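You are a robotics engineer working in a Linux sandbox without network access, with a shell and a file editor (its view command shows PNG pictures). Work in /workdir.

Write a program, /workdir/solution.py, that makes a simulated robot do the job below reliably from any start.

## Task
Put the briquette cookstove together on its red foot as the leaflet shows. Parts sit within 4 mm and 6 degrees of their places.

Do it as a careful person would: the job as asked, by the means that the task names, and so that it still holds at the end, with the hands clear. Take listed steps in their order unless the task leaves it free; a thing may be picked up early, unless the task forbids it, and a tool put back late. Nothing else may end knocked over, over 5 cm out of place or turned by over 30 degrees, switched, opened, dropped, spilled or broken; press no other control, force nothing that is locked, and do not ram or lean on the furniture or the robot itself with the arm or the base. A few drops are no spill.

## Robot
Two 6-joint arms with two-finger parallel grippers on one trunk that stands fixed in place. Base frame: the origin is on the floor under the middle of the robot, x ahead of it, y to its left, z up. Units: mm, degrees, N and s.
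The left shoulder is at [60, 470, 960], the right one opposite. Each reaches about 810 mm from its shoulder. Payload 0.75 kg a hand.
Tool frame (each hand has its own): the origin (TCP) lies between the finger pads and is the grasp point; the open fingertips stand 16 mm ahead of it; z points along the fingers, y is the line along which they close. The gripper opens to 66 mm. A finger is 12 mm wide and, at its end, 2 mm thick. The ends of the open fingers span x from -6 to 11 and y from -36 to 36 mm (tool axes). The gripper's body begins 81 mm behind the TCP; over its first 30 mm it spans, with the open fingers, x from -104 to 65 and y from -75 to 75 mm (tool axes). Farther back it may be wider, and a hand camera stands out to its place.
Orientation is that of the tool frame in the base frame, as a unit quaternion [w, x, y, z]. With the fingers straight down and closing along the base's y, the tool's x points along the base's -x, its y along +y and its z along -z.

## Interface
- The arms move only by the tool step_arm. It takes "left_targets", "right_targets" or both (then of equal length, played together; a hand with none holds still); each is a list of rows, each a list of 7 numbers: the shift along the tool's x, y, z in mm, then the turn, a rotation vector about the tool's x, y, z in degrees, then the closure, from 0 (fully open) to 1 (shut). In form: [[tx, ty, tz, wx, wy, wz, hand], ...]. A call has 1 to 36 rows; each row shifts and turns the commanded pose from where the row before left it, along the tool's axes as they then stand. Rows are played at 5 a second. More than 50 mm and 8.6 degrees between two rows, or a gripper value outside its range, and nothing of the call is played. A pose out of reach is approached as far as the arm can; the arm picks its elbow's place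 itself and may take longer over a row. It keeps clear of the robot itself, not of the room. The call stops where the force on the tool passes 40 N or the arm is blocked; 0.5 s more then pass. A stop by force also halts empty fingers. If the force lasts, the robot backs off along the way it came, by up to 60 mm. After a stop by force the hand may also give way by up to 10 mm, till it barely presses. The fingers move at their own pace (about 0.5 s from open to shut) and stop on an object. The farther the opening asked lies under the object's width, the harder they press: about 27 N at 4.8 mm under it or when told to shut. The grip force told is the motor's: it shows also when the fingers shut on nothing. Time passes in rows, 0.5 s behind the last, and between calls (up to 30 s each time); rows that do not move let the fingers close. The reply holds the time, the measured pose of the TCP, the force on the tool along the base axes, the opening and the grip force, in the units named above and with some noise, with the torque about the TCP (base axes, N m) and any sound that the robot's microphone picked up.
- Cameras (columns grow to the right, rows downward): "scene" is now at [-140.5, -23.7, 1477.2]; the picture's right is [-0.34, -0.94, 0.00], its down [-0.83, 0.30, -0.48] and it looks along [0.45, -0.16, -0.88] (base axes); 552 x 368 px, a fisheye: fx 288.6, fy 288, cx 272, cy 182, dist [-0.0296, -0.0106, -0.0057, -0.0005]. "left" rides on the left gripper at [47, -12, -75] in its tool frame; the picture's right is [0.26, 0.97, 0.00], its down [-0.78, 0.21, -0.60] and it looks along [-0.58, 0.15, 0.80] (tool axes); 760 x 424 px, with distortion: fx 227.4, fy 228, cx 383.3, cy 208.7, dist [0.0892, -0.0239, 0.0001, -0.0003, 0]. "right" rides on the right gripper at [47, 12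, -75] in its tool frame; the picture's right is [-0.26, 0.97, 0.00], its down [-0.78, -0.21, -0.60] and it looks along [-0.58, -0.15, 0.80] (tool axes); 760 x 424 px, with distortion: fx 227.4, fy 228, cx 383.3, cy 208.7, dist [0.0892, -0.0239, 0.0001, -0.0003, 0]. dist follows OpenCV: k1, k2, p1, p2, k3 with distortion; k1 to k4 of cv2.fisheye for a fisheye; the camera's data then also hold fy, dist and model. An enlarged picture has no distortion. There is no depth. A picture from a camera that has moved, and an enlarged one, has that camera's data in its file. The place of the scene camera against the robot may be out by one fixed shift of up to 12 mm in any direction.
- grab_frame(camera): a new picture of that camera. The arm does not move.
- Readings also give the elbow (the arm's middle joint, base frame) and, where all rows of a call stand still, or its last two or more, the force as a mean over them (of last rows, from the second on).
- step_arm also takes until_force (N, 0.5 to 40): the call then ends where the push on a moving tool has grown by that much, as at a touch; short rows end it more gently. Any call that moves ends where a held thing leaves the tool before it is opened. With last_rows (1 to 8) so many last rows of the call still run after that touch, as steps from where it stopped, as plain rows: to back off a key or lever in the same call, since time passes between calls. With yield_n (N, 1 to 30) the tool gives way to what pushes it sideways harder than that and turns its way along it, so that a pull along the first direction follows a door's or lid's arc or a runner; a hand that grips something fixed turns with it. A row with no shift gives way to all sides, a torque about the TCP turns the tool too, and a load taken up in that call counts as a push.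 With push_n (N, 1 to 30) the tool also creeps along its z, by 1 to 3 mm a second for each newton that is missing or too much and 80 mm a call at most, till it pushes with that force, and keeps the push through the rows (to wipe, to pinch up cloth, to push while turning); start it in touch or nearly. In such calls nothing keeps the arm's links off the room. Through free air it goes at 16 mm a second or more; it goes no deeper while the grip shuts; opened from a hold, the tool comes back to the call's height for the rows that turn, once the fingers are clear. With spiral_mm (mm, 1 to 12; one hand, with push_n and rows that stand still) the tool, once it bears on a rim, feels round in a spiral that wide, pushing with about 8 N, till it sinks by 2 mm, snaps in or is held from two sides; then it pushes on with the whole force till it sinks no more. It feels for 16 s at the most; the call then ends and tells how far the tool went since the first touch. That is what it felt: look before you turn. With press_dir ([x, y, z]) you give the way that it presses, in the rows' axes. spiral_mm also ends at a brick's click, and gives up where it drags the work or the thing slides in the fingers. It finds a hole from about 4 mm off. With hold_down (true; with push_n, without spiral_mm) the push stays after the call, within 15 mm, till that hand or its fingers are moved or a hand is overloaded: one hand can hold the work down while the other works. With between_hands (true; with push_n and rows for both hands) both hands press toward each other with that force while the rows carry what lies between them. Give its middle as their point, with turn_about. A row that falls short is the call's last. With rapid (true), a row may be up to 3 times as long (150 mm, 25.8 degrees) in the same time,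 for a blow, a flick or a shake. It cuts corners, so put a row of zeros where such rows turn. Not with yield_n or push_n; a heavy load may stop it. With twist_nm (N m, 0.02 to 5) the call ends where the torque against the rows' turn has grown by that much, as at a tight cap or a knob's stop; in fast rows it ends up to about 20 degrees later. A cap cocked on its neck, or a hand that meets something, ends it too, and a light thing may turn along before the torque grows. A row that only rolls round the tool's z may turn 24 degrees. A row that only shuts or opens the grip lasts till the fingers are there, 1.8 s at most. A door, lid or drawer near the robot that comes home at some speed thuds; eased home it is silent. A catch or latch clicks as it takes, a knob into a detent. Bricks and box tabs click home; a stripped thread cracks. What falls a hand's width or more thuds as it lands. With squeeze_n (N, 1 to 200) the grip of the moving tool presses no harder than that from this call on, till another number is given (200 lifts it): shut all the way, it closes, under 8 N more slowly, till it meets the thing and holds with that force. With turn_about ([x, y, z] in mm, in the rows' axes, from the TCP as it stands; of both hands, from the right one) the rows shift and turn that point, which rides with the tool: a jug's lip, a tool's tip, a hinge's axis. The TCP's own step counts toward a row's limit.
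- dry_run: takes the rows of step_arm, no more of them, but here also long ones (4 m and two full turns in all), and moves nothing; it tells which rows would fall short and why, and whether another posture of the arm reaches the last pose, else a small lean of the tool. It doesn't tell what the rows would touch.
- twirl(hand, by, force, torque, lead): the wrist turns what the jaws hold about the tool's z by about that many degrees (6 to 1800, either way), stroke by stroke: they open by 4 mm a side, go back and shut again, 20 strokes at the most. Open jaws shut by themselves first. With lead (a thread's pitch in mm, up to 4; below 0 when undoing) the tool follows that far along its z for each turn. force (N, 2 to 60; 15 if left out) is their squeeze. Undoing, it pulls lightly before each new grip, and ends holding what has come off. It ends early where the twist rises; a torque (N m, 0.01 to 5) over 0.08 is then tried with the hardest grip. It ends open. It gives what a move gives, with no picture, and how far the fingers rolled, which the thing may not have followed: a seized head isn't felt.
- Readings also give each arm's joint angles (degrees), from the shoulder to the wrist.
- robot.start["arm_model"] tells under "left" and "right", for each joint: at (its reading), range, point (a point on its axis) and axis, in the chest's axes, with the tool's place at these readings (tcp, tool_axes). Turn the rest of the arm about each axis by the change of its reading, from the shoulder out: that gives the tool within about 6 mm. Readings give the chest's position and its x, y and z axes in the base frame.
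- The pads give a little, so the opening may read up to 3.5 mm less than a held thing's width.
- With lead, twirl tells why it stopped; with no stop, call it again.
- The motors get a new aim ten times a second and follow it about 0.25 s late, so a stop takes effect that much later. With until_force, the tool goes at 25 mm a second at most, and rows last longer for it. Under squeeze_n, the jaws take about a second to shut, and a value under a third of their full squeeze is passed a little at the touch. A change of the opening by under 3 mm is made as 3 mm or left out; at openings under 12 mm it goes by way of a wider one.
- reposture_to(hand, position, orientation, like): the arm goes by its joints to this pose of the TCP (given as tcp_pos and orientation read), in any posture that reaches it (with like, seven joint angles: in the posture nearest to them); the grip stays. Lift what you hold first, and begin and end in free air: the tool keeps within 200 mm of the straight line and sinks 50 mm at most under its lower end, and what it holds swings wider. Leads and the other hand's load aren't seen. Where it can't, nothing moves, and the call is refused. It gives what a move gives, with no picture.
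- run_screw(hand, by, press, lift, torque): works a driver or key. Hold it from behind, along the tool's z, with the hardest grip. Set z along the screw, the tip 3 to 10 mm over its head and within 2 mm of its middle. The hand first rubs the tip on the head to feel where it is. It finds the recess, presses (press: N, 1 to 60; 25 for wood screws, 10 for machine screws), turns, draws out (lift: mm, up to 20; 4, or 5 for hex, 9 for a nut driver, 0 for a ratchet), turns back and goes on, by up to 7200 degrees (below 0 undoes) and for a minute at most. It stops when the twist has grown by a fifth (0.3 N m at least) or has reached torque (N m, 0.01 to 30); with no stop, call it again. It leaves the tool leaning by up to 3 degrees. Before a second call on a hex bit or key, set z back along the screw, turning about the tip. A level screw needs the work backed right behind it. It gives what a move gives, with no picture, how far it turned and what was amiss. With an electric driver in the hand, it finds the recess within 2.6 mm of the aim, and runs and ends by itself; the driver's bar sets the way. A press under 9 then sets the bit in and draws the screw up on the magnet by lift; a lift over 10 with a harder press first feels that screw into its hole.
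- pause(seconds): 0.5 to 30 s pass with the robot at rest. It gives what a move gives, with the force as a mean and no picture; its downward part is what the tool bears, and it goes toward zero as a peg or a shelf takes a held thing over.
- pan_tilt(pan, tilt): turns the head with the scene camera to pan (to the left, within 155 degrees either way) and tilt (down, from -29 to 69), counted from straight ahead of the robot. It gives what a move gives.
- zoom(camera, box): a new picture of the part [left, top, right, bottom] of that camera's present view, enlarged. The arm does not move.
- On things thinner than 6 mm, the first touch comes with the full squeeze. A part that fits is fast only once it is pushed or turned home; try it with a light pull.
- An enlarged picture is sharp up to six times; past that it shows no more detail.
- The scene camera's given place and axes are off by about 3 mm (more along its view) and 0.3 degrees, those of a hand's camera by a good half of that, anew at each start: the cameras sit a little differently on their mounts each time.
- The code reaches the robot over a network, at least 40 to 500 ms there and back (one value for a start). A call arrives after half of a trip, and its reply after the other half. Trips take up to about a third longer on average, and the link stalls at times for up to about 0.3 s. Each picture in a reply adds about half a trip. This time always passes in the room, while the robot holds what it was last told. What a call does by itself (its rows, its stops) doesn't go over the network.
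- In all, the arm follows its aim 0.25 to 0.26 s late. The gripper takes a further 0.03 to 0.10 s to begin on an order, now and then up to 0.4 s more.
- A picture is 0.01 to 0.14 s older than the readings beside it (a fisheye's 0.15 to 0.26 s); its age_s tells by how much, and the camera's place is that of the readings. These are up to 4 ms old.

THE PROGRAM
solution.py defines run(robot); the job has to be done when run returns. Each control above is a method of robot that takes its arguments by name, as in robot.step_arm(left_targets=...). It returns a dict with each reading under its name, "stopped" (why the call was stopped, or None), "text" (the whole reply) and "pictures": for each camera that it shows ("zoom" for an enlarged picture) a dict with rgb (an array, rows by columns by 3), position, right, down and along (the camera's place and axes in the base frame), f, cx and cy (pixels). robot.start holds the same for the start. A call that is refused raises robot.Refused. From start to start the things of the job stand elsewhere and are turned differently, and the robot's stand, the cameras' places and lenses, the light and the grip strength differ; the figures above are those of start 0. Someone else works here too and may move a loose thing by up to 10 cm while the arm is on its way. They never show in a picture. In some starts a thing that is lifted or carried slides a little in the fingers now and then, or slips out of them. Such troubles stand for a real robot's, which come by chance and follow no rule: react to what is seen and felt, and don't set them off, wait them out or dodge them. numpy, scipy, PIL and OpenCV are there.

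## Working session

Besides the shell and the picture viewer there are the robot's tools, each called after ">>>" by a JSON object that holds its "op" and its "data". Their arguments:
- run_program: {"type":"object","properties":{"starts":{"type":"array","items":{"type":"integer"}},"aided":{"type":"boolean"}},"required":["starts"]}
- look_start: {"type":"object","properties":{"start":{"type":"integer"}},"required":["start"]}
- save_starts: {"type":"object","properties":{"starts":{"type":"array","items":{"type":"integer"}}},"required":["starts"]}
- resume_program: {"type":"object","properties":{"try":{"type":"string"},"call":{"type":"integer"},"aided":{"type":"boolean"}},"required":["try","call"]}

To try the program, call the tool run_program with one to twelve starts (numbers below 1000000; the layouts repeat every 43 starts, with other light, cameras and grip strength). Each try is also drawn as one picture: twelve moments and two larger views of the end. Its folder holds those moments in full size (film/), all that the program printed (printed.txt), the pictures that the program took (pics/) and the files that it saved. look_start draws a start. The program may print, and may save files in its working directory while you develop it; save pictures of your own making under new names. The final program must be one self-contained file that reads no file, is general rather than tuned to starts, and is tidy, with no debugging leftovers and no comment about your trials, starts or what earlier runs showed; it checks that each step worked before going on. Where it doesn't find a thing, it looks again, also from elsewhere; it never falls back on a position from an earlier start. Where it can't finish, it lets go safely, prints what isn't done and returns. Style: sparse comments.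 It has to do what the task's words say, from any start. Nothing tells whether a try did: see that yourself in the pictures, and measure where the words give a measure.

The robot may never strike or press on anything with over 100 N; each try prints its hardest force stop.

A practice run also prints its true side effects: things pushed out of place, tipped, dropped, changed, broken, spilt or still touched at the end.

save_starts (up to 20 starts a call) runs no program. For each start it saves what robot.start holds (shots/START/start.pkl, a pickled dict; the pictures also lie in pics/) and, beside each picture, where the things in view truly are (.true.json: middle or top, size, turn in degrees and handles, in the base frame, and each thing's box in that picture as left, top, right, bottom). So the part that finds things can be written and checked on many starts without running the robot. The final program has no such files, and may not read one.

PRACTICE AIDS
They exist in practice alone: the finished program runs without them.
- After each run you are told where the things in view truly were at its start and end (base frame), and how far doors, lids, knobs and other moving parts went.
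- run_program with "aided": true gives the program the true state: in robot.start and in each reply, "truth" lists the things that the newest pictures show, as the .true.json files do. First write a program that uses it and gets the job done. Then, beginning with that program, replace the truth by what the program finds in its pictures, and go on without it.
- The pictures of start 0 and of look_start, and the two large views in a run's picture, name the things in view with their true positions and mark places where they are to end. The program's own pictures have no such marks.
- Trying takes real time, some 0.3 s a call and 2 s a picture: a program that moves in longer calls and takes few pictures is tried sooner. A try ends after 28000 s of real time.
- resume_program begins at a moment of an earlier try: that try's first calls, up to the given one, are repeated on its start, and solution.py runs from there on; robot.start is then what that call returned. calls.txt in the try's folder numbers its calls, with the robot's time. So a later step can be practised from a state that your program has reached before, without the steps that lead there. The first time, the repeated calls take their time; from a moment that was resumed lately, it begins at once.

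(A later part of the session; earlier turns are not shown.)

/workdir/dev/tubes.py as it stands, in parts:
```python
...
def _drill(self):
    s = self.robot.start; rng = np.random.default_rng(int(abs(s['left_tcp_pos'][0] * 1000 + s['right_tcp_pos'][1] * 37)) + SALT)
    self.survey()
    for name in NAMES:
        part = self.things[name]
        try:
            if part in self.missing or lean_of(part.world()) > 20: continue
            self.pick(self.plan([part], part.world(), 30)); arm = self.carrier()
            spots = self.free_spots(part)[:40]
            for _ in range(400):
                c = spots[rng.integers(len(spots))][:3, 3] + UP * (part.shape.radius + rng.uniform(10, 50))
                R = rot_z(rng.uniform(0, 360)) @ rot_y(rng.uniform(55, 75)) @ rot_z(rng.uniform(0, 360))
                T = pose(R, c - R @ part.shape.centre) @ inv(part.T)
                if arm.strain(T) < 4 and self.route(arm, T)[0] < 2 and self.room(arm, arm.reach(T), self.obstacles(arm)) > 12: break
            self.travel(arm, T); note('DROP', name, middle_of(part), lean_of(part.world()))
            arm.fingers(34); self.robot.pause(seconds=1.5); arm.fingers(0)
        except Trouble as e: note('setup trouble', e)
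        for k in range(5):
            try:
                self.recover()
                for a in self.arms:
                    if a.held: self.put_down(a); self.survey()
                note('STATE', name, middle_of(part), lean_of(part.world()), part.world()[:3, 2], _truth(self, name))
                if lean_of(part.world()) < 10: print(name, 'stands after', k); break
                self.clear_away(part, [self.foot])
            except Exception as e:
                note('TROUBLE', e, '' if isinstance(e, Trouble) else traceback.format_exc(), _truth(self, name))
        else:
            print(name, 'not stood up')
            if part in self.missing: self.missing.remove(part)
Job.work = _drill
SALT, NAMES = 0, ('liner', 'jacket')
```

```bash
cd /workdir && sed -i 's/rot_y(rng.uniform(55, 75))/rot_y(rng.uniform(84, 98))/; s/rng.uniform(10, 50))$/rng.uniform(6, 30))/' dev/tubes.py && sed -i 's/^SALT, NAMES = 0,/SALT, NAMES = 1,/' dev/tubes.py && cat mk.sh && ./mk.sh dev/tubes.py && cat src/g_job.py
```

```text
#!/bin/bash
cd /workdir
if [ "$1" = final ]; then cat src/[a-y]_*.py | grep -vE '^\s*note\(' > solution.py
else cat src/[a-y]_*.py dev/hook.py $@ > solution.py; fi
python -c "import ast;ast.parse(open('/workdir/solution.py').read())"


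# ---------------------------------------------------------------- handling the parts

# A grip: how far off the part's axis, the width gripped, the opening to come with, the heights that the pads span,
# the headings worth trying, how much less it is liked than the part's best, and how far it is shifted along the heading.
Grip = namedtuple('Grip', 'radius width opening top low headings dislike shift', defaults=[0])
GRIPS = dict(
    cup=[Grip(0, 58, 66, 22, 8, [0], 0), Grip(27.6, 2.8, 22, 22, 8, [0], 2)],
    pillar=[Grip(0, 12, 32, 51, 30, [0], 0)],
    grate=[Grip(42.2, 8.3, 26, 17, 7.5, range(0, 120, 15), 0)],
    liner=[Grip(33, 8, 24, 72, 52, [0], 0), Grip(33, 8, 25, 72, 61, [0], 3)],
    jacket=[Grip(48.5, 3, 20, 100, 77, [0], 0), Grip(48.5, 3, 20, 100, 85, [0], 2)],
    ring=[Grip(0, 44, 66, 31, 18, [0], 0, 2.5), Grip(0, 44, 66, 31, 18, [60], 0, -2.5),
          Grip(20, 4, 18, 31, 17, (75, 90, 105), 3)],
    rest=[Grip(0, 6, 24, 39.7, 24, [0], 0), Grip(0, 42, 58, 39.7, 28, [90], 1)])
LYING_GRIPS = dict(
    pillar=[Grip(0, 12, 32, 10, 2.2, (0, 180), 0), Grip(0, 12, 21, 10, 2.2, (0, 180), 2),
            Grip(0, 12, 24, 10, 2.2, (0, 180), 3, 14), Grip(0, 12, 24, 10, 2.2, (0, 180), 3, -14)],
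    rest=[Grip(0, 42, 58, 6, 2.2, (0, 180), 0), Grip(0, 42, 51, 6, 2.2, (0, 180), 2),
          Grip(0, 20.2, 29, 6, 2.2, [0], 3, -22), Grip(0, 20.2, 29, 6, 2.2, [180], 3, 22)])
SOCKET_GRIP = Grip(0, 22, 44, 32, 18, range(0, 360, 15), 0)
# Of each part: how far above its seat it meets the rim, how far above it is carried in, and the turn that leaves it the same.
Kind = namedtuple('Kind', 'entry carry period')
KINDS = dict(cup=Kind(3.6, 35, 15), pillar=Kind(17.3, 48, 15), grate=Kind(12, 42, 120), liner=Kind(13.6, 44, 15),
             jacket=Kind(13.3, 92, 15), ring=Kind(7.6, 38, 120), rest=Kind(13, 38, 180))
# The heavy parts, and how far the hand rises before it slides them: a tall one would tip if it dragged with its full weight.
HEAVY = dict(grate=0, ring=0, jacket=14)
Plan = namedtuple('Plan', 'cost arm part grip G')


def grip_pose(grip, heading, side, tilt):
    T = tool(rot_z(heading) @ (grip.shift, grip.radius * side, (grip.top + grip.low) / 2), heading, tilt)
    ahead = ((grip.top - grip.low) / 2 - 5 * np.sin(np.radians(abs(tilt)))) / np.cos(np.radians(tilt))
    return T @ pose(p=ahead * UP - TIP)


def ways_to_hold(part):
    """Each grip on the part as it stands, leans or lies, with its tilt and the hand's pose on the part."""
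    lean = lean_of(part.world())
    grips = [(grip, np.eye(4)) for grip in GRIPS[part.name]]
    if lean > 20:
        grips += [(grip, inv(LAYS[part.name])) for grip in LYING_GRIPS.get(part.name, [])]
    for grip, frame in grips:
        for heading, side, tilt in product(grip.headings, (1, -1) if grip.radius else (1,), range(-54 * (lean > 10), 55, 9)):
            yield grip, tilt, frame @ grip_pose(grip, heading, side, tilt)


def way_out(grip, W):
    """Fingers leave a wall along the part's axis, and all else upwards."""
    return W[:3, 2] if grip.radius else UP


def upright(T):
    return flat(*T[:3, 3], yaw_of(T))


def shows_turn(part):
    return part.name not in KINDS or KINDS[part.name].period > 15


class Fitter(Bench):
    # ------------------------------------------------------------ choosing grips

    def turns(self, arm, part, G, W, lift):
        """The part's alike turns at W, from the easiest on the arm."""
        turns = [flat(0, 0, 0, a) for a in range(0, 360, KINDS[part.name].period)]
        return sorted(((max(arm.strain(shifted(W @ S @ G, UP * z)) for z in (0, lift)), S) for S in turns), key=lambda t: t[0])

    def crowding(self, arm, poses, opening, obstacles):
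        """A cost for how near the hand comes to things, infinite if it touches them."""
        if any(arm.joints_for(T) is None for T in poses):
            return np.inf
        bodies = [body for T in poses for body in arm.bodies(T, opening)]
        gap, height = clearance(bodies, obstacles + self.fixtures, False), clearance(bodies, [])
        return max(8 - gap, 0) / 3 if min(gap, height) > 0 else np.inf

    def best_turn(self, arm, grip, G, W, turns, others, itself=()):
        best = (np.inf, None)
        for strain, S in turns:
            if strain >= best[0]:
                break
            way = [shifted(W @ S @ G, way_out(grip, W) * z) for z in (0, 14, 28)]
            cost = strain + self.crowding(arm, way, grip.opening, others)
            if cost < best[0] and all(clearance(arm.gripper(T, grip.opening), itself, False) > 0 for T in way):
                best = (cost, S)
        return best

    def turn_held(self, arm, seat, carry):
        G = inv(arm.held.T)
        return self.best_turn(arm, arm.grip, G, seat, self.turns(arm, arm.held, G, seat, carry), self.apart_from(arm.held))

    def plan(self, parts, seat, carry):
        """The arm, the part and the hand's pose on it that best suit both where the part stands and the seat."""
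        options = []
        for arm, part in product(self.arms, parts):
            ends = (part.world(), 55), (seat, carry)
            if max(norm((W[:3, 3] - arm.shoulder)[:2]) for W, _ in ends) > 790:
                continue
            for grip, tilt, G in ways_to_hold(part):
                if clearance(arm.gripper(G, grip.opening), [ghost(part, np.eye(4))], False) > 0:
                    turns = [self.turns(arm, part, G, *end) for end in ends]
                    cost = grip.dislike + (tilt / (20 if grip.radius else 35)) ** 2
                    options.append((cost + turns[0][0][0] + turns[1][0][0], Plan(cost, arm, part, grip, G), turns))
        best = Plan(np.inf, None, None, None, None)
        for least, (cost, arm, part, grip, G), turns in sorted(options, key=lambda o: o[0]):
            if least >= best.cost:
                break
            here, S = self.best_turn(arm, grip, G, part.world(), turns[0], [p for p in self.parts if p is not part], [part])
            if cost + here < best.cost:
                cost += here + self.best_turn(arm, grip, G, seat, turns[1], self.apart_from(part))[0]
                best = Plan(cost, arm, part, grip, S @ G) if cost < best.cost else best
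        return best

    # ------------------------------------------------------------ taking hold and letting go

    def take_hold(self, arm, part, grip, G):
        """Brings the open fingers round the part, looking at it on the way, and shuts them."""
        base = part.parent if part.parent and part.parent.name in RACKS else part
        over = self.extent([part])[:, 2].max() - apply(part.world() @ G, TIP)[2] + 12
        aside = 28 * way_out(grip, part.world()) * (1, 1, 0) * (lean_of(part.world()) > 30)
        arm.asked = OPEN
        if base.parent is None:
            self.belief.stir(base, 3, 1)
        self.travel(arm, shifted(part.world() @ G, aside + UP * (over + 22)))
        self.gauge(arm)
        try:
            self.look([arm.camera], [part], self.extent(self.group(base), 25))
        except Unseen:
            self.give_up_place(part)
            raise
        if clearance(arm.gripper(part.world() @ G, grip.opening), [p for p in self.parts if p is not part]) < -3:
            self.give_up_place(part)
            raise Trouble('there is no room for the fingers at the %s' % part.name)
        arm.grip, arm.asked = grip, grip.opening
        arm.descend(shifted(part.world() @ G, aside if aside.any() else UP * over), 2.5, stride=16)
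        self.look([arm.camera], [part], self.extent(self.group(base), 15))
        if aside.any():
            arm.straight(part.world() @ G, 6)
        arm.descend(part.world() @ G, 1.5)
        note('at grip', arm.miss(part.world() @ G))
        arm.fingers(0)
        if not arm.is_gripping():
            raise Trouble('the fingers did not close on the %s' % part.name)

    def draw_in(self, arm):
        """The shoulder does not lift a heavy part at the end of its reach, so that is first slid nearer, where there is room."""
        out = (apply(arm.frames(arm.q)[0], -130 * UP) - arm.shoulder) * (1, 1, 0)
        if norm(out) > 585:
            if HEAVY[arm.held.name]:
                arm.straight(shifted(arm.hand.T, UP * HEAVY[arm.held.name]), 6)
            goals = [shifted(arm.hand.T, 3 * UP - polar((norm(out) - 570) / np.cos(np.radians(a)), bearing(out) + a))
                     for a in (0, 15, -15, 30, -30, 45, -45)]
            goal = max((T for T in goals if arm.strain(T) < np.inf), default=goals[0],
                       key=lambda T: min(self.room(arm, arm.reach(T), self.obstacles(arm), False), 6))
            note('draw in', norm(out), arm.miss(goal), self.room(arm, arm.reach(goal), self.obstacles(arm), False))
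            arm.straight(goal, 6)

    def pick(self, plan):
        _, arm, part, grip, G = plan
        note('plan', arm.name, part.name, plan.cost, 'width', grip.width, 'low', grip.low, 'tilt', 180 - lean_of(G))
        self.take_hold(arm, part, grip, G)
        origin = [part.T] if not part.parent and lean_of(part.T) < 3 and part.T[2, 3] < TABLE + 3 else []
        slid = unscrew(inv(part.world() @ G) @ arm.hand.T) * (1, 0, 1, 0, 1, 0)
        if part.parent and part.parent.name in RACKS:
            self.belief.stir(part.parent, 2, 1.5)
        arm.held, arm.taken, arm.setbacks = part, inv(G @ screw(slid)), 0
        self.lifted.add(part)
        self.belief.reset(part, arm.taken, arm.hand)
        self.belief.loosen(part, (1.5, 1, 1.5, 2.5, 2.5, 2), arm.hand.T)
        if origin and part.name in HEAVY:
            self.draw_in(arm)
        arm.lift(42)
        if not self.holds_well(arm):
            self.put_down(arm, origin)
            raise Trouble('the %s slid in the fingers' % part.name)

    def holds_well(self, arm):
        """Looks how the part hangs in the fingers. One that is held by its wall needs half of the pads."""
        if arm.is_empty():
            raise Trouble('the %s slipped out of the fingers' % arm.held.name)
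        self.look([arm.camera], [arm.held], self.extent([arm.held], 25))
        note('held', unscrew(inv(arm.taken) @ arm.held.T), arm.opening)
        return not arm.grip.radius or arm.overlap() > 0.5

    def let_go(self, arm):
        """Opens the fingers without a jerk and draws them up clear."""
        arm.relax()
        arm.fingers(arm.grip.opening)
        rise, arm.grip, arm.held = arm.grip.top - arm.grip.low + 28, None, None
        arm.lift(rise)

    def press_home(self, arm, aim):
        """Lowers the held part in short steps till it is down or goes no further."""
        point, stalls = arm.held.T[:3, 3], 0
        height = arm.miss(aim(0), point)[2]
        while height > 0.8 and stalls < 2:
            arm.ease(aim(max(height - 3.5, -1.5)), point)
            before, height = height, arm.miss(aim(0), point)[2]
            stalls = stalls + 1 if before - height < 0.6 else 0
            note('   down', arm.miss(aim(0), point), arm.force)

    # ------------------------------------------------------------ putting a part on its seat

    def insert(self, arm, support, offset):
        """Lines the held part up over its seat, seen from two sides, and lowers it in."""
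        part, kind, seat = arm.held, KINDS[arm.held.name], upright(support.world() @ offset)

        def aim(height):
            return shifted(upright(support.world() @ offset), UP * height) @ inv(part.T)

        def error():
            return arm.miss(aim(0), part.T[:3, 3])

        def watch(touched=False):
            self.belief.loosen(part, (1.5, 0.3, 1.5, 2, 3, 1.5) if touched else (0.3, 0.1, 0.3, 0.4, 0.4, 0.3), arm.hand.T)
            self.belief.loosen(support, touched * np.array([0.3, 0.3, 0, 0, 0, 0.7 * shows_turn(support)]))
            self.look(cameras, [part, support], np.vstack([self.extent([part], 12), apply(seat, base * 1.3) - UP * 10]))
            note('align', error(), lean_of(part.world()))

        def is_in(depth):
            return error()[2] < max(kind.entry - depth, 2.2)

        base = part.shape.points[part.shape.points[:, 2] < 30]
        self.travel(arm, aim(kind.carry))
        ghosts = arm.bodies(aim(kind.entry + 6)) + arm.bodies()
        cameras = [arm.camera, self.watch(self.other(arm), apply(shifted(seat, UP * kind.entry), base), ghosts,
                                          apply(aim(kind.entry), arm.mount[:3, 3]))]
        watch()
        arm.descend(aim(kind.carry - 10), 3, part.T[:3, 3])
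        for _ in range(4):
            arm.descend(aim(kind.entry + 11), 2, part.T[:3, 3])
            watch()
            arm.descend(aim(kind.entry + 3.5), 1.1, part.T[:3, 3], 4)
            watch()
            if norm(error()[:2]) > 1.4:
                arm.descend(aim(kind.entry + 3), 1.1, part.T[:3, 3], 4)
            arm.free_lag = arm.lag
            self.press_home(arm, aim)
            watch(True)
            if not is_in(8):
                arm.wiggle(3)
                note('   wiggled')
                watch(True)
                if is_in(1) and not is_in(8):
                    self.press_home(arm, aim)
                    watch(True)
            if is_in(5):
                return cameras
            arm.relax()
            arm.straight(aim(kind.entry + 18))
        raise Trouble('the %s does not go into its place' % part.name)

    def check_seat(self, part, support, offset, cameras):
        """Looks whether the part has settled on its seat. A round part keeps its turn, so the ring's counts from the foot."""
        period, where, turn = KINDS[part.name].period, inv(support.world()) @ part.world(), 3 * shows_turn(part)
        views = [self.snap(camera, self.extent([part], 25)) for camera in cameras]

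        def attempt(T, spread):
            self.belief.reset(part, T, support, spread)
            return self.fit(views, [part])

        def best_from(T):
            snug = attempt(offset @ flat(0, 0, 0, yaw_of(inv(offset) @ T)), (0.7, 0.7, 0.5, 1, 1, turn))
            free = attempt(T, (1.2, 1.2, 2, 2, 2, turn))
            return better(snug, free, 0.08)

        state, fit = self.belief.state(), best_from(where)
        if period == 120:
            self.belief.restore(fit.after)
            where = self.best_twist(views, [part], self.solids(), np.arange(-15, 16, 1.5))
            self.belief.restore(state)
            fit = best_from(where)
        if fit.missed:
            self.lose(part)
            raise Trouble('the %s is not seen on its seat' % part.name)
        fit.adopt()
        off = inv(offset) @ part.T
        note('released', part.name, unscrew(off), fit.merit)
        twist = np.radians(abs(wrap(yaw_of(off), period))) * shows_turn(part)
        if norm(off[:3, 3]) + twist * SLOT_RADIUS > 2.8 or lean_of(off) > 4:
            raise Trouble('the %s does not sit right' % part.name)
< truncated lines 288-322 >
..._of(arm.held.name)
        if rack in self.parts and not spots and self.place(arm, rack, self.vacant(part.name, rack)) is not None:
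            return
        for spot in [*spots, *self.free_spots(part)]:
            turn = self.turn_held(arm, shifted(spot, UP * 6), 24)[1]
            if turn is not None:
                break
        else:
            raise Trouble('there is no room to put the %s down' % part.name)

        def aim(height):
            return shifted(spot @ turn, UP * (height - 1.5)) @ inv(part.T)

        self.travel(arm, aim(30))
        self.belief.loosen(part, (0.5, 0.1, 0.5, 0.5, 1, 0.5), arm.hand.T)
        with suppress(Trouble):
            self.look([arm.camera], [part], self.extent([part], 60))
        arm.descend(aim(8), 3, part.T[:3, 3])
        arm.free_lag = arm.lag
        self.press_home(arm, aim)
        self.set_loose(part, shifted(spot @ turn, arm.miss(aim(0), part.T[:3, 3]) * (1, 1, 0)), 3, 3)
        self.let_go(arm)
        self.look([arm.camera], [part], self.extent([part], 25))

    def put_aside(self, part, avoid):
        """Moves the part to a free spot. Returns False if no grip serves for that."""
        if self.plan([part], part.world(), 30).arm:
            spots = self.free_spots(part, avoid)
            for spot in spots[::len(spots) // 30 + 1]:
                plan = self.plan([part], spot, 30)
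                if plan.arm:
                    self.pick(plan)
                    self.put_down(plan.arm, [spot] + spots)
                    return True
        return False

    def clear_away(self, part, avoid):
        """Puts the part aside, or else a part that crowds it. If neither can be done, it may not be where it seems."""
        gaps = {p: clearance([part], [p], False) for p in self.loose() if p.name in SEATS and p is not part}
        neighbours = sorted((p for p in gaps if gaps[p] < 40), key=gaps.get)
        if not self.put_aside(part, avoid) and not any(self.put_aside(p, [part, *avoid]) for p in neighbours):
            self.give_up_place(part)
            raise Trouble('no grip on the %s serves' % part.name)


# ---------------------------------------------------------------- the job

GYRATION = 53.0


def towed(T, socket, site, length):
    """The foot's pose after it is pulled that far towards the site by one socket, behind which it swings in."""
    for _ in range(int(np.ceil(length / 10))):
        way, lever = 10 * unit(np.r_[site - T[:2, 3], 0]), T[:3, :3] @ socket
        T = flat(*(T[:3, 3] + way), yaw_of(T) + np.degrees(np.cross(lever, way)[2] / GYRATION ** 2))
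    return T


class Job(Fitter):
    def __init__(self, robot):
        super().__init__(robot)
        self.foot, self.seated = self.things['foot'], {}
        self.site, self.inspected, self.tries = None, False, Counter()

    def serving(self, rack):
        return min(self.arms, key=lambda arm: norm(arm.shoulder - self.things[rack].T[:3, 3]))

    # ------------------------------------------------------------ the foot has to stand where both arms can work

    def sweep(self, site):
        here = self.foot.T[:2, 3]
        return [ghost(self.foot, flat(*p, TABLE)) for p in np.linspace(here, site, int(norm(site - here) / 40) + 2)[1:]]

    def in_the_way(self, site):
        sweep = self.sweep(site)
        return [p for p in self.loose()
                if p is not self.foot and clearance(self.group(p), sweep, False) < (12 if p.name in RACKS else 22)]

    def choose_site(self):
        def awkwardness(site):
            reaches = [norm(self.serving(rack).shoulder[:2] - site) for rack in RACKS]
            return (np.maximum(np.subtract(reaches, (605, 575)) / 25, 0) ** 2).sum()

        here = self.foot.T[:2, 3]
        sites = [np.array(p) for p in product(np.arange(self.map.edge + 85, 600, 10), range(-200, 200, 10))]
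        best = (awkwardness(here) - 2, here)
        for cost, site in sorted(((awkwardness(s) + norm(s - here) / 150, s) for s in sites), key=lambda c: c[0]):
            if cost >= best[0]:
                break
            blocking = self.in_the_way(site)
            if cost + len(blocking) < best[0] and not any(p.name in RACKS for p in blocking):
                best = (cost + len(blocking), site)
        return best[1]

    def plan_tow(self, site):
        """The arm, the socket and the hand's pose on the foot for a pull towards the site."""
        grip, others, options = SOCKET_GRIP, self.apart_from(self.foot), []
        length, way = min(norm(site - self.foot.T[:2, 3]), 70), unit(site - self.foot.T[:2, 3])
        for a in THIRDS:
            socket = polar(SOCKET_RADIUS, a)
            path = [towed(self.foot.T, socket, site, length * k / 2) for k in range(3)]
            swing, behind = abs(wrap(yaw_of(path[-1]) - yaw_of(path[0]))), (path[0][:2, :3] @ socket) @ way < 0
            for arm, heading, tilt in product(self.arms, grip.headings, range(0, 46, 9)):
                G = shifted(grip_pose(grip, heading, 1, tilt), socket)
                strain = max(arm.strain(shifted(T @ G, UP * z)) for T in path for z in (0, 45))
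                cost = strain + swing / 25 + 3 * behind + ((tilt - 20) / 25) ** 2 - 1.5 * abs((path[1] @ G)[:2, 1] @ way)
                options.append((cost, arm, socket, G, path))
        best = (np.inf,)
        for cost, arm, socket, G, path in sorted(options, key=lambda o: o[0]):
            if cost >= best[0]:
                break
            if clearance(arm.gripper(self.foot.T @ G, grip.opening), self.group(self.foot), False) > 0:
                cost += self.crowding(arm, [T @ G for T in path], grip.opening, others)
                best = (cost, arm, socket, G) if cost < best[0] else best
        if best[0] == np.inf:
            raise Trouble('no hand gets hold of the foot')
        note('tow', best[0], best[1].name, best[2], 'tilt', 180 - lean_of(best[3]))
        return best[1:]

    def tow(self, site):
        """Slides the foot towards the site for as long as one grip serves."""
        foot = self.foot
        arm, socket, G = self.plan_tow(site)
        self.take_hold(arm, foot, SOCKET_GRIP, G)
        arm.free_lag = arm.lag
        for _ in range(30):
            goal = towed(foot.T, socket, site, 10)
            others = [p for p in self.obstacles(arm) if not p.rides_on(foot)]
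            if norm(site - foot.T[:2, 3]) < 8 or arm.strain(goal @ G) > 6 or self.room(arm, arm.reach(goal @ G), others) < 0:
                break
            inside = apply(inv(arm.hand.T) @ foot.T, socket + 25 * UP)
            arm.straight(goal @ G, 6)
            moved = apply(arm.hand.T, inside) - apply(foot.T, socket + 25 * UP)
            share = np.clip(moved[:2] @ unit(site - foot.T[:2, 3]) / 10, 0, 2)
            T = flat(0, 0, 0, yaw_of(foot.T) + share * wrap(yaw_of(goal) - yaw_of(foot.T)))
            foot.T = shifted(T, apply(foot.T, socket) + moved * (1, 1, 0) - apply(T, socket))
            self.belief.loosen(foot, (1.5, 1.5, 0, 0, 0, 3), foot.T @ pose(p=socket))
            self.look([arm.camera, self.scene], [foot], self.extent([foot], 15))
            off = apply(inv(foot.T @ G) @ arm.hand.T, (0, 0, 8)) - (0, 0, 8)
            note('   towed', foot.T[:2, 3], yaw_of(foot.T), off, arm.opening, arm.force, arm.lag)
            if norm(off) > 8 or not arm.is_gripping():
                break
        self.let_go(arm)
        self.belief.loosen(foot, (2, 2, 0, 0, 0, 2))
        self.look([arm.camera, self.scene], [foot], self.extent([foot], 15))

    def set_foot(self):
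        site = self.choose_site()
        note('site', site, 'from', self.foot.T[:2, 3], 'edge', self.map.edge)
        for _ in range(10):
            if norm(site - self.foot.T[:2, 3]) < 14:
                self.site = site
                return
            for part in self.in_the_way(site):
                if part.name in RACKS:
                    raise Trouble('the %s is in the way of the foot' % part.name)
                self.clear_away(part, self.sweep(site))
            self.review()
            self.tow(site)
        raise Trouble('the foot does not come within reach')

    # ------------------------------------------------------------ the steps of the leaflet

    def free_seats(self, name):
        """The places still to be filled, as poses on their support, from the farthest."""
        support, taken = self.things[SEATS[name][0]], [T[:3, 3] for part, T in self.seated.items() if part.name == name]
        shoulder = self.serving('block' if name == 'pillar' else 'holder').shoulder
        return sorted((T for T in self.places(name, support) if all(norm(T[:3, 3] - p) > 20 for p in taken)),
                      key=lambda T: -norm(apply(support.world(), T[:3, 3]) - shoulder))

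    def choose_part(self, name):
        """Strays go first. A seat that no grip on a spare part serves is filled from a seat that can be filled again."""
        def plan_for(parts, offset):
            return self.plan(parts, upright(support.world() @ offset), KINDS[name].carry)

        def best_of(parts):
            options = []
            for rank, offset in enumerate(self.free_seats(name)):
                if all(plan.cost > 5 * rank for plan in options):
                    plan = plan_for(parts, offset)
                    options.append(plan._replace(cost=plan.cost + 5 * rank))
            return min(options, key=lambda plan: plan.cost)

        support, spare = self.things[SEATS[name][0]], [part for part in self.stock[name] if part not in self.seated]
        spare = [part for part in spare if not part.parent or part.parent.name not in RACKS] or spare
        best = best_of(spare)
        if best.cost > 12:
            shift = best_of([part for part, seat in self.seated.items() if part.name == name and plan_for(spare, seat).arm])
            best = shift if shift.cost + 12 < best.cost else best
        return best if best.arm else best._replace(part=spare[0])

    def fit_part(self, name):
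        support = self.things[SEATS[name][0]]
        if not self.carrier():
            self.review()
            plan = self.choose_part(name)
            if plan.arm is None:
                return self.clear_away(plan.part, [self.foot])
            self.seated.pop(plan.part, None)
            self.pick(plan)
        arm = self.carrier()
        part, seat = arm.held, self.place(arm, support, self.free_seats(name))
        if seat is None:
            return self.put_down(arm)
        self.seated[part] = seat

    def free_hand(self, arm):
        """Lets go of what was not lifted, notes a part that has left the fingers, and raises one that is still held."""
        arm.relax()
        if arm.held and arm.is_empty():
            self.belief.attach(arm.held, self.scene)
            self.lose(arm.held)
            arm.held = None
        if not arm.held:
            self.let_go(arm)
        elif self.room(arm, arm.q, self.obstacles(arm)) < 5:
            with suppress(Trouble):
                arm.lift(KINDS[arm.held.name].carry)

    def recover(self):
        """Looks the table over anew. A held part is put down if the hold is poor, or if something has to be searched for."""
        for arm in self.arms:
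            if arm.grip:
                self.free_hand(arm)
        arm = self.carrier()
        if arm:
            arm.setbacks += 1
            with suppress(Trouble):
                self.survey()
                if arm.setbacks < 3 and not self.missing and self.holds_well(arm):
                    return
            self.put_down(arm)
        self.survey()
        if self.missing:
            raise Trouble('the %s is not to be found' % self.missing[0].name)

    def inspect(self):
        """Looks the finished stove over from both sides: later steps may have shifted the ring or a rest."""
        ring = self.things['ring']
        target = apply(ring.world(), ring.shape.points[ring.shape.points[:, 2] > 20])
        self.park(self.right)
        cameras = [self.watch(self.left, target, self.right.bodies(), self.right.shoulder)]
        cameras.append(self.watch(self.right, target, self.left.bodies(), cameras[0].world()[:3, 3]))
        for part in [ring, *self.stock['rest']]:
            offset = self.seated.pop(part)
            self.check_seat(part, part.parent, offset, cameras)
            self.seated[part] = offset
        self.inspected = True

    def steps_left(self):
        strayed = self.site is None or norm(self.site - self.foot.T[:2, 3]) > 30
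        steps = ['foot'] * bool(strayed and self.tries['foot'] < 5) + [name for name in SEATS if self.free_seats(name)]
        return steps + ['check'] * bool(steps or not self.inspected)

    def work(self):
        """Takes the steps in their order, recovering from what goes wrong, till one has failed too often."""
        trouble, setbacks = None, Counter()
        while self.steps_left():
            step = 'search'
            try:
                if trouble or self.missing:
                    self.recover()
                trouble, step = None, self.steps_left()[0]
                for arm in self.arms:
                    if arm.held and arm.held.name != step:
                        self.put_down(arm)
                {'foot': self.set_foot, 'check': self.inspect}.get(step, lambda: self.fit_part(step))()
            except Exception as error:
                note('TROUBLE', error, '' if isinstance(error, Trouble) else traceback.format_exc())
                print('Setback at the %s: %s.' % (step, error))
                trouble = error
                setbacks[step] += 1
                if setbacks[step] % 4 == 2:
                    for arm in self.arms:
                        arm.distrust()
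            self.tries[step] += 1
            if self.tries[step] > (6 if step == 'search' else 16):
                raise trouble or Trouble('no grip on the %s serves' % step)

    def set_down_here(self, arm):
        """Lowers what the hand holds onto whatever is under it."""
        for _ in range(60):
            before = arm.hand.T[2, 3]
            arm.ease(shifted(arm.hand.T, -6 * UP))
            if before - arm.hand.T[2, 3] < 1 and arm.force[2] > 8:
                return

    def withdraw(self):
        """Leaves both hands empty and clear of everything."""
        for arm in self.arms:
            for set_down in (self.put_down, self.put_down, self.set_down_here):
                with suppress(Exception):
                    if arm.held and not arm.is_empty():
                        set_down(arm)
                    if arm.grip:
                        self.let_go(arm)
        for arm in self.arms * 2:
            with suppress(Exception):
                if arm.grip:
                    self.let_go(arm)
                self.park(arm)


def run(robot):
    job = Job(robot)
    try:
        job.work()
        print('The stove is assembled.')
    except Exception as error:
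        note(traceback.format_exc())
        print('Stopped: %s. Not done: %s.' % (error, ', '.join(job.steps_left())))
    job.withdraw()
```

```bash
cd /workdir && cat src/f_bench.py
```

```text
# ---------------------------------------------------------------- the workbench: seeing and travelling

# Of each thing: the radius and height of its blot when it is loose on the table, and the turn after which it looks the same.
BLOTS = dict(foot=(78, 12, 120), grate=(52, 10, 120), ring=(54, 14, 120), block=(42, 20, 180), holder=(42, 12, 180),
             liner=(42, 36, 0), jacket=(56, 50, 0), cup=(30, 11, 0), pillar=(12, 6, 360), rest=(18, 5, 360))
# In the leaflet's order: what each part rests on, and how far from its axis and how high.
SEATS = dict(cup=('foot', 0, 14), pillar=('foot', SOCKET_RADIUS, 14.7), grate=('foot', 0, 66.7), liner=('grate', 0, 4.4),
             jacket=('grate', 0, 4.7), ring=('jacket', 0, 92.4), rest=('ring', SLOT_RADIUS, 13))
# The slender parts stand in a rack, at this height; out of it they lie flat.
RACKS = dict(block=('pillar', 6), holder=('rest', 10))
LAYS = dict(pillar=pose(rot_y(90), (-31, 0, 5.8)), rest=pose(rot_y(90) @ rot_z(90), (-31, 0, 3)))
TOPPLES = dict(liner=pose(rot_y(90), (-36, 0, 37)), jacket=pose(rot_y(90), (-50, 0, 50)))
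LOOKOUTS = (400, 400, 0), (500, 330, -60)


def on_table(thing, x, y, yaw):
    return flat(x, y, TABLE, yaw) @ LAYS.get(thing.name, np.eye(4))


def stances(part):
    """The turns in which a part may have come to rest after a fall."""
    standing = [rot_z(yaw) for yaw in range(0, KINDS[part.name].period, 30)]
    if part.name not in LAYS:
        return standing + [rot_z(yaw) @ rot_y(90) for yaw in range(0, 180 * (part.name in TOPPLES), 30)]
    lying = [rot_z(yaw) @ rot_y(lean) @ roll for yaw in range(0, 360, 30) for lean in (55, 90, 125) for roll in standing[::3]]
    return standing + lying + [R @ rot_y(180) for R in standing]


def holes_seen(view, T):
    """How clearly the view shows the two rows of 24 holes, if the jacket has that pose."""
    angles = bearing(apply(inv(T), view.camera.world()[:3, 3])) + np.arange(-45, 45)
    rows = view.sample(view.project(apply(T, [[polar(50, a, z) for a in angles] for z in range(18, 40, 2)])))[..., 0]
    return np.abs(np.diff(rows) @ np.exp(24j * np.radians(angles[1:]))).mean()


def middle_of(body):
    return apply(body.world(), body.shape.centre)


def around(points, margin):
    return np.vstack([points + margin * s * e for e in np.eye(3) for s in (1, -1)])


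def ghost(part, T):
    return Node(part.name, T, None, part.shape)


def hidden(points, eye, solids):
    return (first_hit(solids, eye, unit(points - eye), -0.5)[0] < norm(points - eye) - 25).mean()


def clearance(movers, obstacles, table=True):
    """The least gap between two sets of bodies, beyond their margins."""
    gap = 80.0
    placed = [(o.shape, o.world()) for o in obstacles]
    centres = np.array([apply(W, shape.centre) for shape, W in placed]).reshape(-1, 3)
    radii = np.array([shape.radius + shape.margin for shape, _ in placed])
    for shape, W in ((body.shape, body.world()) for body in movers):
        P = apply(W, shape.points)
        if table:
            gap = min(gap, P[:, 2].min() - TABLE - shape.margin)
        for i in np.flatnonzero(norm(centres - apply(W, shape.centre)) - radii - shape.radius - shape.margin < gap):
            near = P[norm(P - centres[i]) < radii[i] + gap + shape.margin]
            if len(near):
                other, frame = placed[i]
                gap = min(gap, other.distance(apply(inv(frame), near)).min() - shape.margin - other.margin)
    return gap


class Bench:
    def __init__(self, robot):
        self.robot, self.belief, self.shapes = robot, Belief(), make_shapes()
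        self.left, self.right = self.arms = [Arm(robot, self.belief, side) for side in (1, -1)]
        self.lenses = dict(robot.start['pictures'])
        self.things = {name: self.add(name) for name in BLOTS if name not in LAYS}
        self.stock = {name: [thing] for name, thing in self.things.items()}
        for name in LAYS:
            rack = self.rack_of(name)
            self.stock[name] = [self.add(name, T, rack, (0.5, 0.5, 0, 1.2, 1.2, 1.5)) for T in self.places(name, rack)]
        self.parts, self.missing, self.lifted, self.dead_ends = [], list(self.things.values()), set(), []
        self.fixtures = [Node('platform', shape=make_platform())]
        self.scene = None
        for arm in self.arms:
            self.gauge(arm, View(self.lenses[arm.name], arm.camera))

    def other(self, arm):
        return self.arms[arm is self.left]

    def carrier(self):
        return next((arm for arm in self.arms if arm.held), None)

    def add(self, name, T=np.eye(4), parent=None, spread=(0,) * 6):
        return self.belief.add(Node(name, T, parent, self.shapes[name]), spread)

    def group(self, node):
        return [p for p in self.parts if p.rides_on(node)]

    def apart_from(self, node):
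        return [p for p in self.parts if not p.rides_on(node)]

    def loose(self):
        return [p for p in self.parts if p.parent is None]

    def solids(self):
        return self.parts + self.left.bodies() + self.right.bodies()

    def rack_of(self, name):
        return next((self.things[rack] for rack, (content, _) in RACKS.items() if content == name), None)

    def places(self, name, support):
        """Where such parts stand on that rack or support."""
        if support.name in RACKS:
            return [flat(0, k * RACK_PITCH, RACKS[support.name][1]) for k in (-1, 0, 1)]
        _, radius, height = SEATS[name]
        turn = flat(0, 0, 0, yaw_of(self.things['foot'].T) - yaw_of(support.world()) if name == 'ring' else 0)
        return [turn @ pose(rot_z(a), polar(radius, a, height)) for a in (THIRDS if radius else (0,))]

    def vacant(self, name, support):
        taken = [p.T[:3, 3] for p in self.parts if p.name == name and p.parent is support]
        return [T for T in self.places(name, support) if all(norm(T[:3, 3] - p) > 25 for p in taken)]

    def set_loose(self, thing, T, shift, turn):
        self.belief.reset(thing, T, None)
        self.belief.stir(thing, shift, turn)

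    # ------------------------------------------------------------ pictures

    def snap(self, camera, points=None):
        """A new picture, enlarged round the points if there are any."""
        if points is None:
            pic = self.robot.grab_frame(camera=camera.name)['pictures'][camera.name]
        else:
            lens = View(self.lenses[camera.name], camera)
            uv = np.clip(lens.project(points), 0, lens.size - 1)
            frame = np.array([1.0, 1.0]) if camera is self.scene else lens.size / lens.size[1]
            half = frame * np.clip((np.ptp(uv, axis=0) / 2 / frame).max() + 6, 36, lens.size[1] / 2 - 2)
            middle = np.clip((uv.min(0) + uv.max(0)) / 2, half, lens.size - 1 - half)
            box = [int(v) for v in (*(middle - half), *(middle + half))]
            pic = self.robot.zoom(camera=camera.name, box=box)['pictures']['zoom']
        for arm in self.arms:
            if camera is arm.camera:
                arm.follow(camera_pose(pic) @ inv(arm.mount))
        return View(pic, camera)

    def extent(self, bodies, margin=0.0):
        return around(np.vstack([apply(b.world(), b.shape.corners) for b in bodies]), margin)

    def doubt(self, body, camera):
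        spread = self.belief.spread(body, camera)
        return norm(spread[:3]) + np.radians(norm(spread[3:])) * body.shape.radius

    def fit(self, views, focus, bodies=None):
        """The best of a fit from the present belief and fits after ever narrower searches; it is not yet adopted."""
        def new():
            return Fit(self.belief, views, bodies or self.parts, self.solids())

        fit = new().refine((2.5, 1.5, 1)).judge(focus)
        if fit.merit < GOOD or max(self.doubt(body, view.camera) for view in views for body in focus) > 8:
            wide = new().search().refine().judge(focus)
            fit = better(fit, wide, 0)
            for x in wide.rivals:
                if fit.merit < GOOD:
                    fit = better(fit, new().move(x).refine().judge(focus))
        for within in (6, 2.5):
            if fit.merit < GOOD:
                fit = better(fit, new().move(fit.x).search(within=within).refine((within / 2, 1.3, 1)).judge(focus))
        return fit

    def loose_fit(self, views, focus):
        """A fit that allows for hands that are further off than believed, and for a part that has slid in the fingers."""
        state, carrier, fits = self.belief.state(), next((arm for arm in self.arms if arm.held in focus), None), []
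        for arm in self.arms:
            self.belief.loosen(arm.hand, (3, 3, 3, 1, 1, 1))
        if carrier and len(focus) > 1:
            for view in views:
                fit = self.fit([view], [body for body in focus if body is not carrier.held], self.apart_from(carrier.held))
                if not fit.missed:
                    fit.adopt()
        for slide in (0, -9, -18, 9):
            if carrier:
                self.belief.reset(carrier.held, carrier.taken @ flat(0, 0, slide), carrier.hand)
                self.belief.loosen(carrier.held, (4.5, 1, 4.5, 3, 10, 3), carrier.hand.T)
            fits.append(self.fit(views, focus))
            if fits[-1].merit > GOOD or not carrier:
                break
        self.belief.restore(state)
        return max(fits, key=lambda f: f.merit)

    def gauge(self, arm, view=None):
        """Finds the fingertips in the hand's own picture, till it is known how the camera sits."""
        if self.belief.spread(arm.camera, arm.hand)[:3].max() > 0.6:
            view, bodies = view or self.snap(arm.camera), arm.bodies()
            fit = Fit(self.belief, [view], bodies[:2], self.parts + bodies).search().refine()
            seen = sum(t.confirmed(0.9).mean() > 0.78 for t in fit.traces) == 2
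            fit.undo()
            if seen:
                fit.adopt()
            note('gauge', arm.name, seen, unscrew(inv(arm.mount) @ arm.camera.T), self.belief.spread(arm.camera, arm.hand) * 10)

    def look(self, cameras, focus, points):
        """Fits all that the cameras see round the points. The bodies in focus have to be where they are believed to be."""
        for thing in self.loose():
            self.belief.stir(thing, 0.15, 0.1)
        views = [self.snap(c, None if max(self.doubt(b, c) for b in focus) > 14 else points) for c in cameras]
        fit = self.fit(views, focus)
        if fit.merit < GOOD:
            fit = better(fit, self.loose_fit(views, focus))
        if fit.missed:
            raise Unseen('the %s is not seen where it should be' % fit.missed[0].name)
        fit.adopt()
        doubted = [thing for thing in self.loose() if fit.refutes(thing)]
        for thing in doubted:
            self.belief.stir(thing, 3, 2)
        if doubted:
            self.review()

    # ------------------------------------------------------------ the survey

    def overview(self, test):
        """Enlarged views of the whole table, and the loose things for which the test of their fit holds."""
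        views = [self.snap(self.scene, [(x, y + dy, TABLE) for x in (330, 760) for dy in (-250, 250)]) for y in (380, 0, -380)]
        fit = Fit(self.belief, views, self.parts, self.solids()).refine((1.5,))
        picked = [thing for thing in self.loose() if test(fit, thing)]
        fit.undo()
        return views, picked

    def review(self):
        for thing in self.overview(lambda fit, thing: fit.refutes(thing, 4))[1]:
            raise Trouble('the %s has been moved' % thing.name)

    def survey(self):
        """With the empty hands out of the way, finds every loose thing that is not where it was last seen."""
        for arm in self.arms:
            self.park(arm)
        if self.scene is None:
            self.face_table()
        self.map = TableMap(self.snap(self.scene), self.solids())
        views, moved = self.overview(lambda fit, thing: fit.support(thing)[1] >= 20 and not fit.confirms(thing))
        for thing in moved:
            self.lose(thing)
        self.seek(self.map, views, {self.scene, self.second_eye()})
        for (x, y, heading), arm in product(LOOKOUTS, self.arms):
            if self.missing and not self.carrier():
                self.travel(arm, tool((x, y * arm.side, 1020), heading * arm.side, 0))
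                view = self.take_bearings(arm.camera)
                self.seek(TableMap(view, self.solids()), [view], {arm.camera})
                self.park(arm)

    def take_bearings(self, camera):
        view = self.snap(camera)
        Fit(self.belief, [view], self.parts, self.solids()).search().refine().undo().adopt()
        return view

    def second_eye(self):
        """One picture does not tell how a fallen part lies, so a hand's camera is brought to where it fell."""
        places = [np.r_[middle_of(part)[:2], TABLE + 45] for part in self.missing if part in self.lifted]
        if not places or self.carrier():
            return self.scene
        arm = min(self.arms, key=lambda a: norm(a.shoulder - places[0]))
        camera = self.watch(arm, around(places[0], 40), self.other(arm).bodies(), self.map.eye)
        self.take_bearings(camera)
        return camera

    def face_table(self):
        self.robot.pan_tilt(pan=0, tilt=48)
        self.robot.pause(seconds=0.5)
        pic = self.lenses['scene'] = self.robot.grab_frame(camera='scene')['pictures']['scene']
        self.scene = self.belief.add(Node('scene', camera_pose(pic)), (6, 6, 6, 0.3, 0.3, 0.3))
        self.fixtures.append(TableMap(View(pic, self.scene), self.solids()).find_leaflet())

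    def lose(self, thing):
        self.parts = self.apart_from(thing)
        self.missing.append(thing)

    def give_up_place(self, thing):
        self.dead_ends.append(middle_of(thing))
        self.lose(thing)

    def seek(self, table, views, cameras):
        """Takes the best guess for each missing thing. A place where a closer look did not find it counts less."""
        for thing in sorted(self.missing, key=lambda t: t.name in LAYS):
            group = [thing] + [p for parts in self.stock.values() for p in parts
                               if p is not thing and p.rides_on(thing) and p not in self.missing]
            state, best = self.belief.state(), (0.62 if thing.name in LAYS else 0.55, None)
            for fit, handicap in chain(self.guess_places(group, cameras), self.guess_spots(group, table, views, cameras),
                                       self.guess_falls(thing, table, cameras)):
                handicap += 0.15 * sum(norm(middle_of(thing) - place) < 15 for place in self.dead_ends)
                share = fit.confirms(thing) * self.is_plausible(thing) * fit.rating(thing) - handicap
                note('find', thing.name, middle_of(thing), lean_of(thing.world()), share, handicap, fit.support(thing)[1], fit.firmness(thing))
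                best = max(best, (share, fit.undo()), key=lambda b: b[0])
                self.belief.restore(state)
                if share > 0.85:
                    break
            if best[1]:
                best[1].adopt()
                self.parts += group
                self.missing.remove(thing)
                if thing.name in TOPPLES and thing in self.lifted:
                    self.choose_top(thing, best[1].views)

    def choose_top(self, tube, views):
        """A fallen tube may be either way round. The jacket's holes tell; of a lying liner, the nearer end serves."""
        ends, lying = (tube.T, tube.T @ pose(rot_y(180), 2 * tube.shape.centre)), lean_of(tube.T) > 45
        if tube.name == 'jacket':
            claims = [sum(holes_seen(view, T) for view in views) for T in ends]
        else:
            claims = [lying * min(norm(T[:3, 3] - arm.shoulder) for arm in self.arms) for T in ends]
        note('top', tube.name, np.multiply(claims, 10), lean_of(tube.T))
        if tube.parent is None and claims[1] > claims[0] * (1 if lying else 4):
            self.set_loose(tube, ends[1], 4, 3)

    def guess_places(self, group, cameras):
        """A part that got away may stand in a free place nearby, or lean in its mouth."""
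        part, solids = group[0], self.solids() + group
        supports = {self.rack_of(part.name), self.things[SEATS[part.name][0]]} & set(self.parts) if part.parent else ()
        for support in supports:
            for offset in self.vacant(part.name, support):
                if norm((apply(support.world(), offset[:3, 3]) - middle_of(part))[:2]) < 60:
                    views = [self.snap(camera, self.extent([ghost(part, support.world() @ offset)], 35)) for camera in cameras]
                    for rise, spread, handicap in ((0, (1, 1, 1, 1.5, 1.5, 3), -0.05), (9, (1.5, 1.5, 4, 12, 12, 5), 0.05)):
                        self.belief.reset(part, shifted(offset, UP * rise), support, spread)
                        yield Fit(self.belief, views, self.parts + group, solids).search().refine(), handicap

    def rough_guess(self, views, group):
        fit = Fit(self.belief, views, group, self.solids() + group).search(1200).refine((5, 2.5, 1.5))
        (share, count), T = fit.support(), group[0].T
        fit.undo()
        return share * min(count / 60, 1), T

    def close_fit(self, views, group):
        thing, solids, period = group[0], self.solids() + group, BLOTS[group[0].name][2]
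        Fit(self.belief, views, group, solids).search(1200).refine((4, 2))
        if period == 120:
            thing.T = self.best_twist(views, [thing], solids, range(-60, 60, 3))
        if len(group) > 1:
            thing.T = self.best_twist(views, group, solids, range(0, 360, period or 360))
        return Fit(self.belief, views, group, solids).refine()

    def guess_spots(self, group, table, views, cameras):
        """Where the thing may stand or lie flat on the bare table."""
        def put(T, shift, turn):
            self.set_loose(thing, T, shift, turn * (period > 0 or lean_of(T) > 45))

        thing, guesses, state = group[0], [], self.belief.state()
        (radius, height, period), last = BLOTS[thing.name], thing.world()[:2, 3]
        poses = [on_table(thing, 0, 0, yaw) for yaw in range(0, period or 1, 30)]
        if thing.name in TOPPLES and thing in self.lifted:
            poses += [flat(0, 0, TABLE, yaw) @ TOPPLES[thing.name] for yaw in range(0, 180, 30)]
        spots = table.spots(thing.shape.material, radius, height, self.solids(), self.map.edge)
        for spot in sorted(spots, key=lambda s: norm(s - last) > 40):
            if all(norm(other.T[:2, 3] - spot) > 40 for other in self.loose()):
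                view = min(views, key=lambda v: norm(v.project(np.r_[spot, TABLE]) - v.size / 2))
                for T in poses:
                    put(shifted(T, np.r_[spot, 0]), 22, 10)
                    guesses.append(self.rough_guess([view], group))
                if max(share for share, _ in guesses) > 0.75:
                    break
        self.belief.restore(state)
        for _, T in sorted(guesses, key=lambda g: -g[0])[:3]:
            put(T, 5, 3)
            yield self.close_fit([self.snap(camera, self.extent(group, 15)) for camera in cameras], group), 0

    def guess_falls(self, part, table, cameras):
        """A part that has been lifted may have fallen so that it stands, lies or leans on other things."""
        def put(T, shift, turn):
            spread = shift, shift, shift, turn, turn, turn * shows_turn(part)
            self.belief.reset(part, T, None)
            self.belief.loosen(part, spread, T @ pose(p=part.shape.centre))

        if part not in self.lifted:
            return
        for point in table.glimpses(part.shape.material, BLOTS[part.name][0], self.solids(), self.map.edge, middle_of(part)[:2]):
            views, guesses = [self.snap(camera, around(point, part.shape.radius + 40)) for camera in cameras], []
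            for R in stances(part):
                T = pose(R, point - R @ part.shape.centre)
                while clearance([ghost(part, T)], self.parts) < -2:
                    T = shifted(T, 3 * unit(table.eye - point))
                put(T, 10, 12)
                guesses.append(self.rough_guess(views, [part]))
            for _, T in sorted(guesses, key=lambda g: -g[0])[:2]:
                put(T, 4, 6)
                yield self.close_fit(views, [part]), 0.05

    def is_plausible(self, thing):
        """Whether it is on the table, rests on something there, reaches into nothing and is not its twin seen again."""
        (x, y, _), give = middle_of(thing), 6 if thing.name in LAYS else 12
        if any(p.name == thing.name and norm(middle_of(p) - middle_of(thing)) < 5.5 for p in self.parts):
            return False
        gap = clearance([thing], self.parts + self.fixtures)
        return bool(thing.parent) or (x > self.map.edge - 10 and abs(y) < 720 and abs(gap) < give)

    def best_twist(self, views, bodies, solids, yaws):
        """The first body's pose, turned about its axis to where the views show the most edges, inner ones too."""
        body, T, scores = bodies[0], bodies[0].T, []
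        for yaw in yaws:
            body.T = T @ flat(0, 0, 0, yaw)
            scores.append(np.concatenate([[0], *(t.detail() for t in traces_of(views, bodies, solids))]).mean())
        body.T = T
        return T @ flat(0, 0, 0, yaws[np.argmax(scores)])

    # ------------------------------------------------------------ travelling

    def obstacles(self, arm):
        return self.apart_from(arm.hand) + self.fixtures + self.other(arm).bodies()

    def room(self, arm, q, obstacles, table=True):
        hand = Node('hand', arm.model(q))
        load = [Node(p.name, p.T, hand, p.shape) for p in self.group(arm.hand)]
        return clearance(arm.bodies_at(q, hand, max(arm.opening, arm.asked)) + load, obstacles, table)

    def raised(self, arm, T, height, back=0):
        """Joints for T lifted to that height and drawn back by so much, or further and more upright as the reach needs."""
        T = shifted(T, UP * max(height - T[2, 3], 0))
        inward = unit((arm.shoulder - T[:3, 3]) * (1, 1, 0))
        for pull, tilt in product(range(back, 300, 15), (0, 10, 20)):
            q = arm.joints_for(shifted(T @ pose(rot_y(tilt)), pull * inward))
            if q is not None:
                return q
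        return arm.q

    def route(self, arm, T):
        """The lowest way to T that keeps well clear, and by how much it falls short of that. A hemmed-in hand backs out first."""
        goal, obstacles = arm.reach(T), self.obstacles(arm)
        wanted = (30 if arm.held else 18) + (1.5 * norm(self.belief.spread(arm.hand, self.scene)[:3]) if self.scene else 0)
        ends = [(arm.model(q)[:3, 3], self.room(arm, q, obstacles)) for q in (arm.q, goal)]
        far, best = norm(arm.miss(T)[:2]) > 120, (np.inf, None)
        lowest = max(min(arm.hand.T[2, 3], T[2, 3]), TABLE + 145 * (far and not arm.held))
        for (back, shortfall), rise in product(((0, 0), (50, 3), (100, 3)), (0, 30, 60, 90, 120, 160, 200, 250, 300)):
            if best[0] <= shortfall:
                break
            height = lowest + rise
            way = [arm.q, *(self.raised(arm, arm.hand.T, z, back) for z in (0, height)), self.raised(arm, T, height), goal]
            if far:
                way.insert(3, self.raised(arm, arm.model((way[2] + way[3]) / 2), height))
            for a, b in zip(way, way[1:]):
                for q in np.linspace(a, b, int(np.abs(b - a).max() / 2.5) + 2)[1:]:
                    p = arm.model(q)[:3, 3]
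                    needed = min(wanted, *(gap + 0.2 * norm((p - end)[:2]) - 2 for end, gap in ends))
                    shortfall = max(shortfall, needed - self.room(arm, q, obstacles))
            best = min(best, (shortfall, way), key=lambda w: w[0])
        return best

    def travel(self, arm, T, first=True):
        """Goes to T, after sending the other arm away if it is in the way or would be hemmed in."""
        goal, other = arm.reach(T), self.other(arm)
        if first and self.room(arm, goal, other.bodies(), False) < 30:
            self.park(other, False)
        shortfall, way = self.route(arm, T)
        if first and shortfall > 2:
            self.park(other, False)
            shortfall, way = self.route(arm, T)
        if shortfall > 10:
            raise Trouble('there is no clear way for the %s hand' % arm.name)
        arm.play([b for a, b in zip(way, way[1:]) if np.abs(b - a).max() > 0.3] or [goal], 16 if arm.held else 30)
        arm.free_lag = arm.lag

    def park(self, arm, first=True):
        T = tool((280, 590 * arm.side, 1030), 28 * arm.side, 0)
        if norm(arm.miss(T)) > 30 and not arm.held:
            self.travel(arm, T, first)

    def watch(self, arm, target, ghosts, eye):
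        """Posts the idle hand where its camera sees the target points past the ghosts, from another side than eye."""
        middle = target.mean(0)
        solids = self.apart_from(self.other(arm).hand) + self.fixtures + ghosts
        posts = []
        for turn, distance, elevation, sight in product(range(-60, 61, 15), (220, 270, 330), (20, 30, 42), (42, 54)):
            heading = bearing(middle - arm.shoulder) + turn
            camera = middle + distance * polar(-np.cos(np.radians(elevation)), heading, np.sin(np.radians(elevation)))
            T = tool(camera, heading, 90 - elevation - sight) @ pose(p=-arm.mount[:3, 3])
            cost = 0.5 * arm.strain(T) + distance / 200 + elevation / 40 + 1.5 * (unit(camera - middle) @ unit(eye - middle)) ** 2
            posts.append((cost + 0.5 * min(norm(arm.miss(T)) / 60, 1), T, camera))
        best = (np.inf, None)
        for cost, T, camera in sorted(posts, key=lambda p: p[0]):
            if cost >= best[0]:
                break
            cost += 4 * (hidden(target, camera, solids) + hidden(target, eye, arm.bodies(T, OPEN)))
            if cost < best[0] and clearance(arm.bodies(T, OPEN), solids) > 28 and self.route(arm, T)[0] < 5:
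                best = (cost, T)
        if best[1] is None:
            self.park(arm, False)
            return self.scene
        if norm(unscrew(inv(arm.hand.T) @ best[1]) * (1, 1, 1, 5, 5, 5)) > 25:
            self.travel(arm, best[1], False)
        if arm.asked < OPEN:
            arm.fingers(OPEN)
        return arm.camera
```

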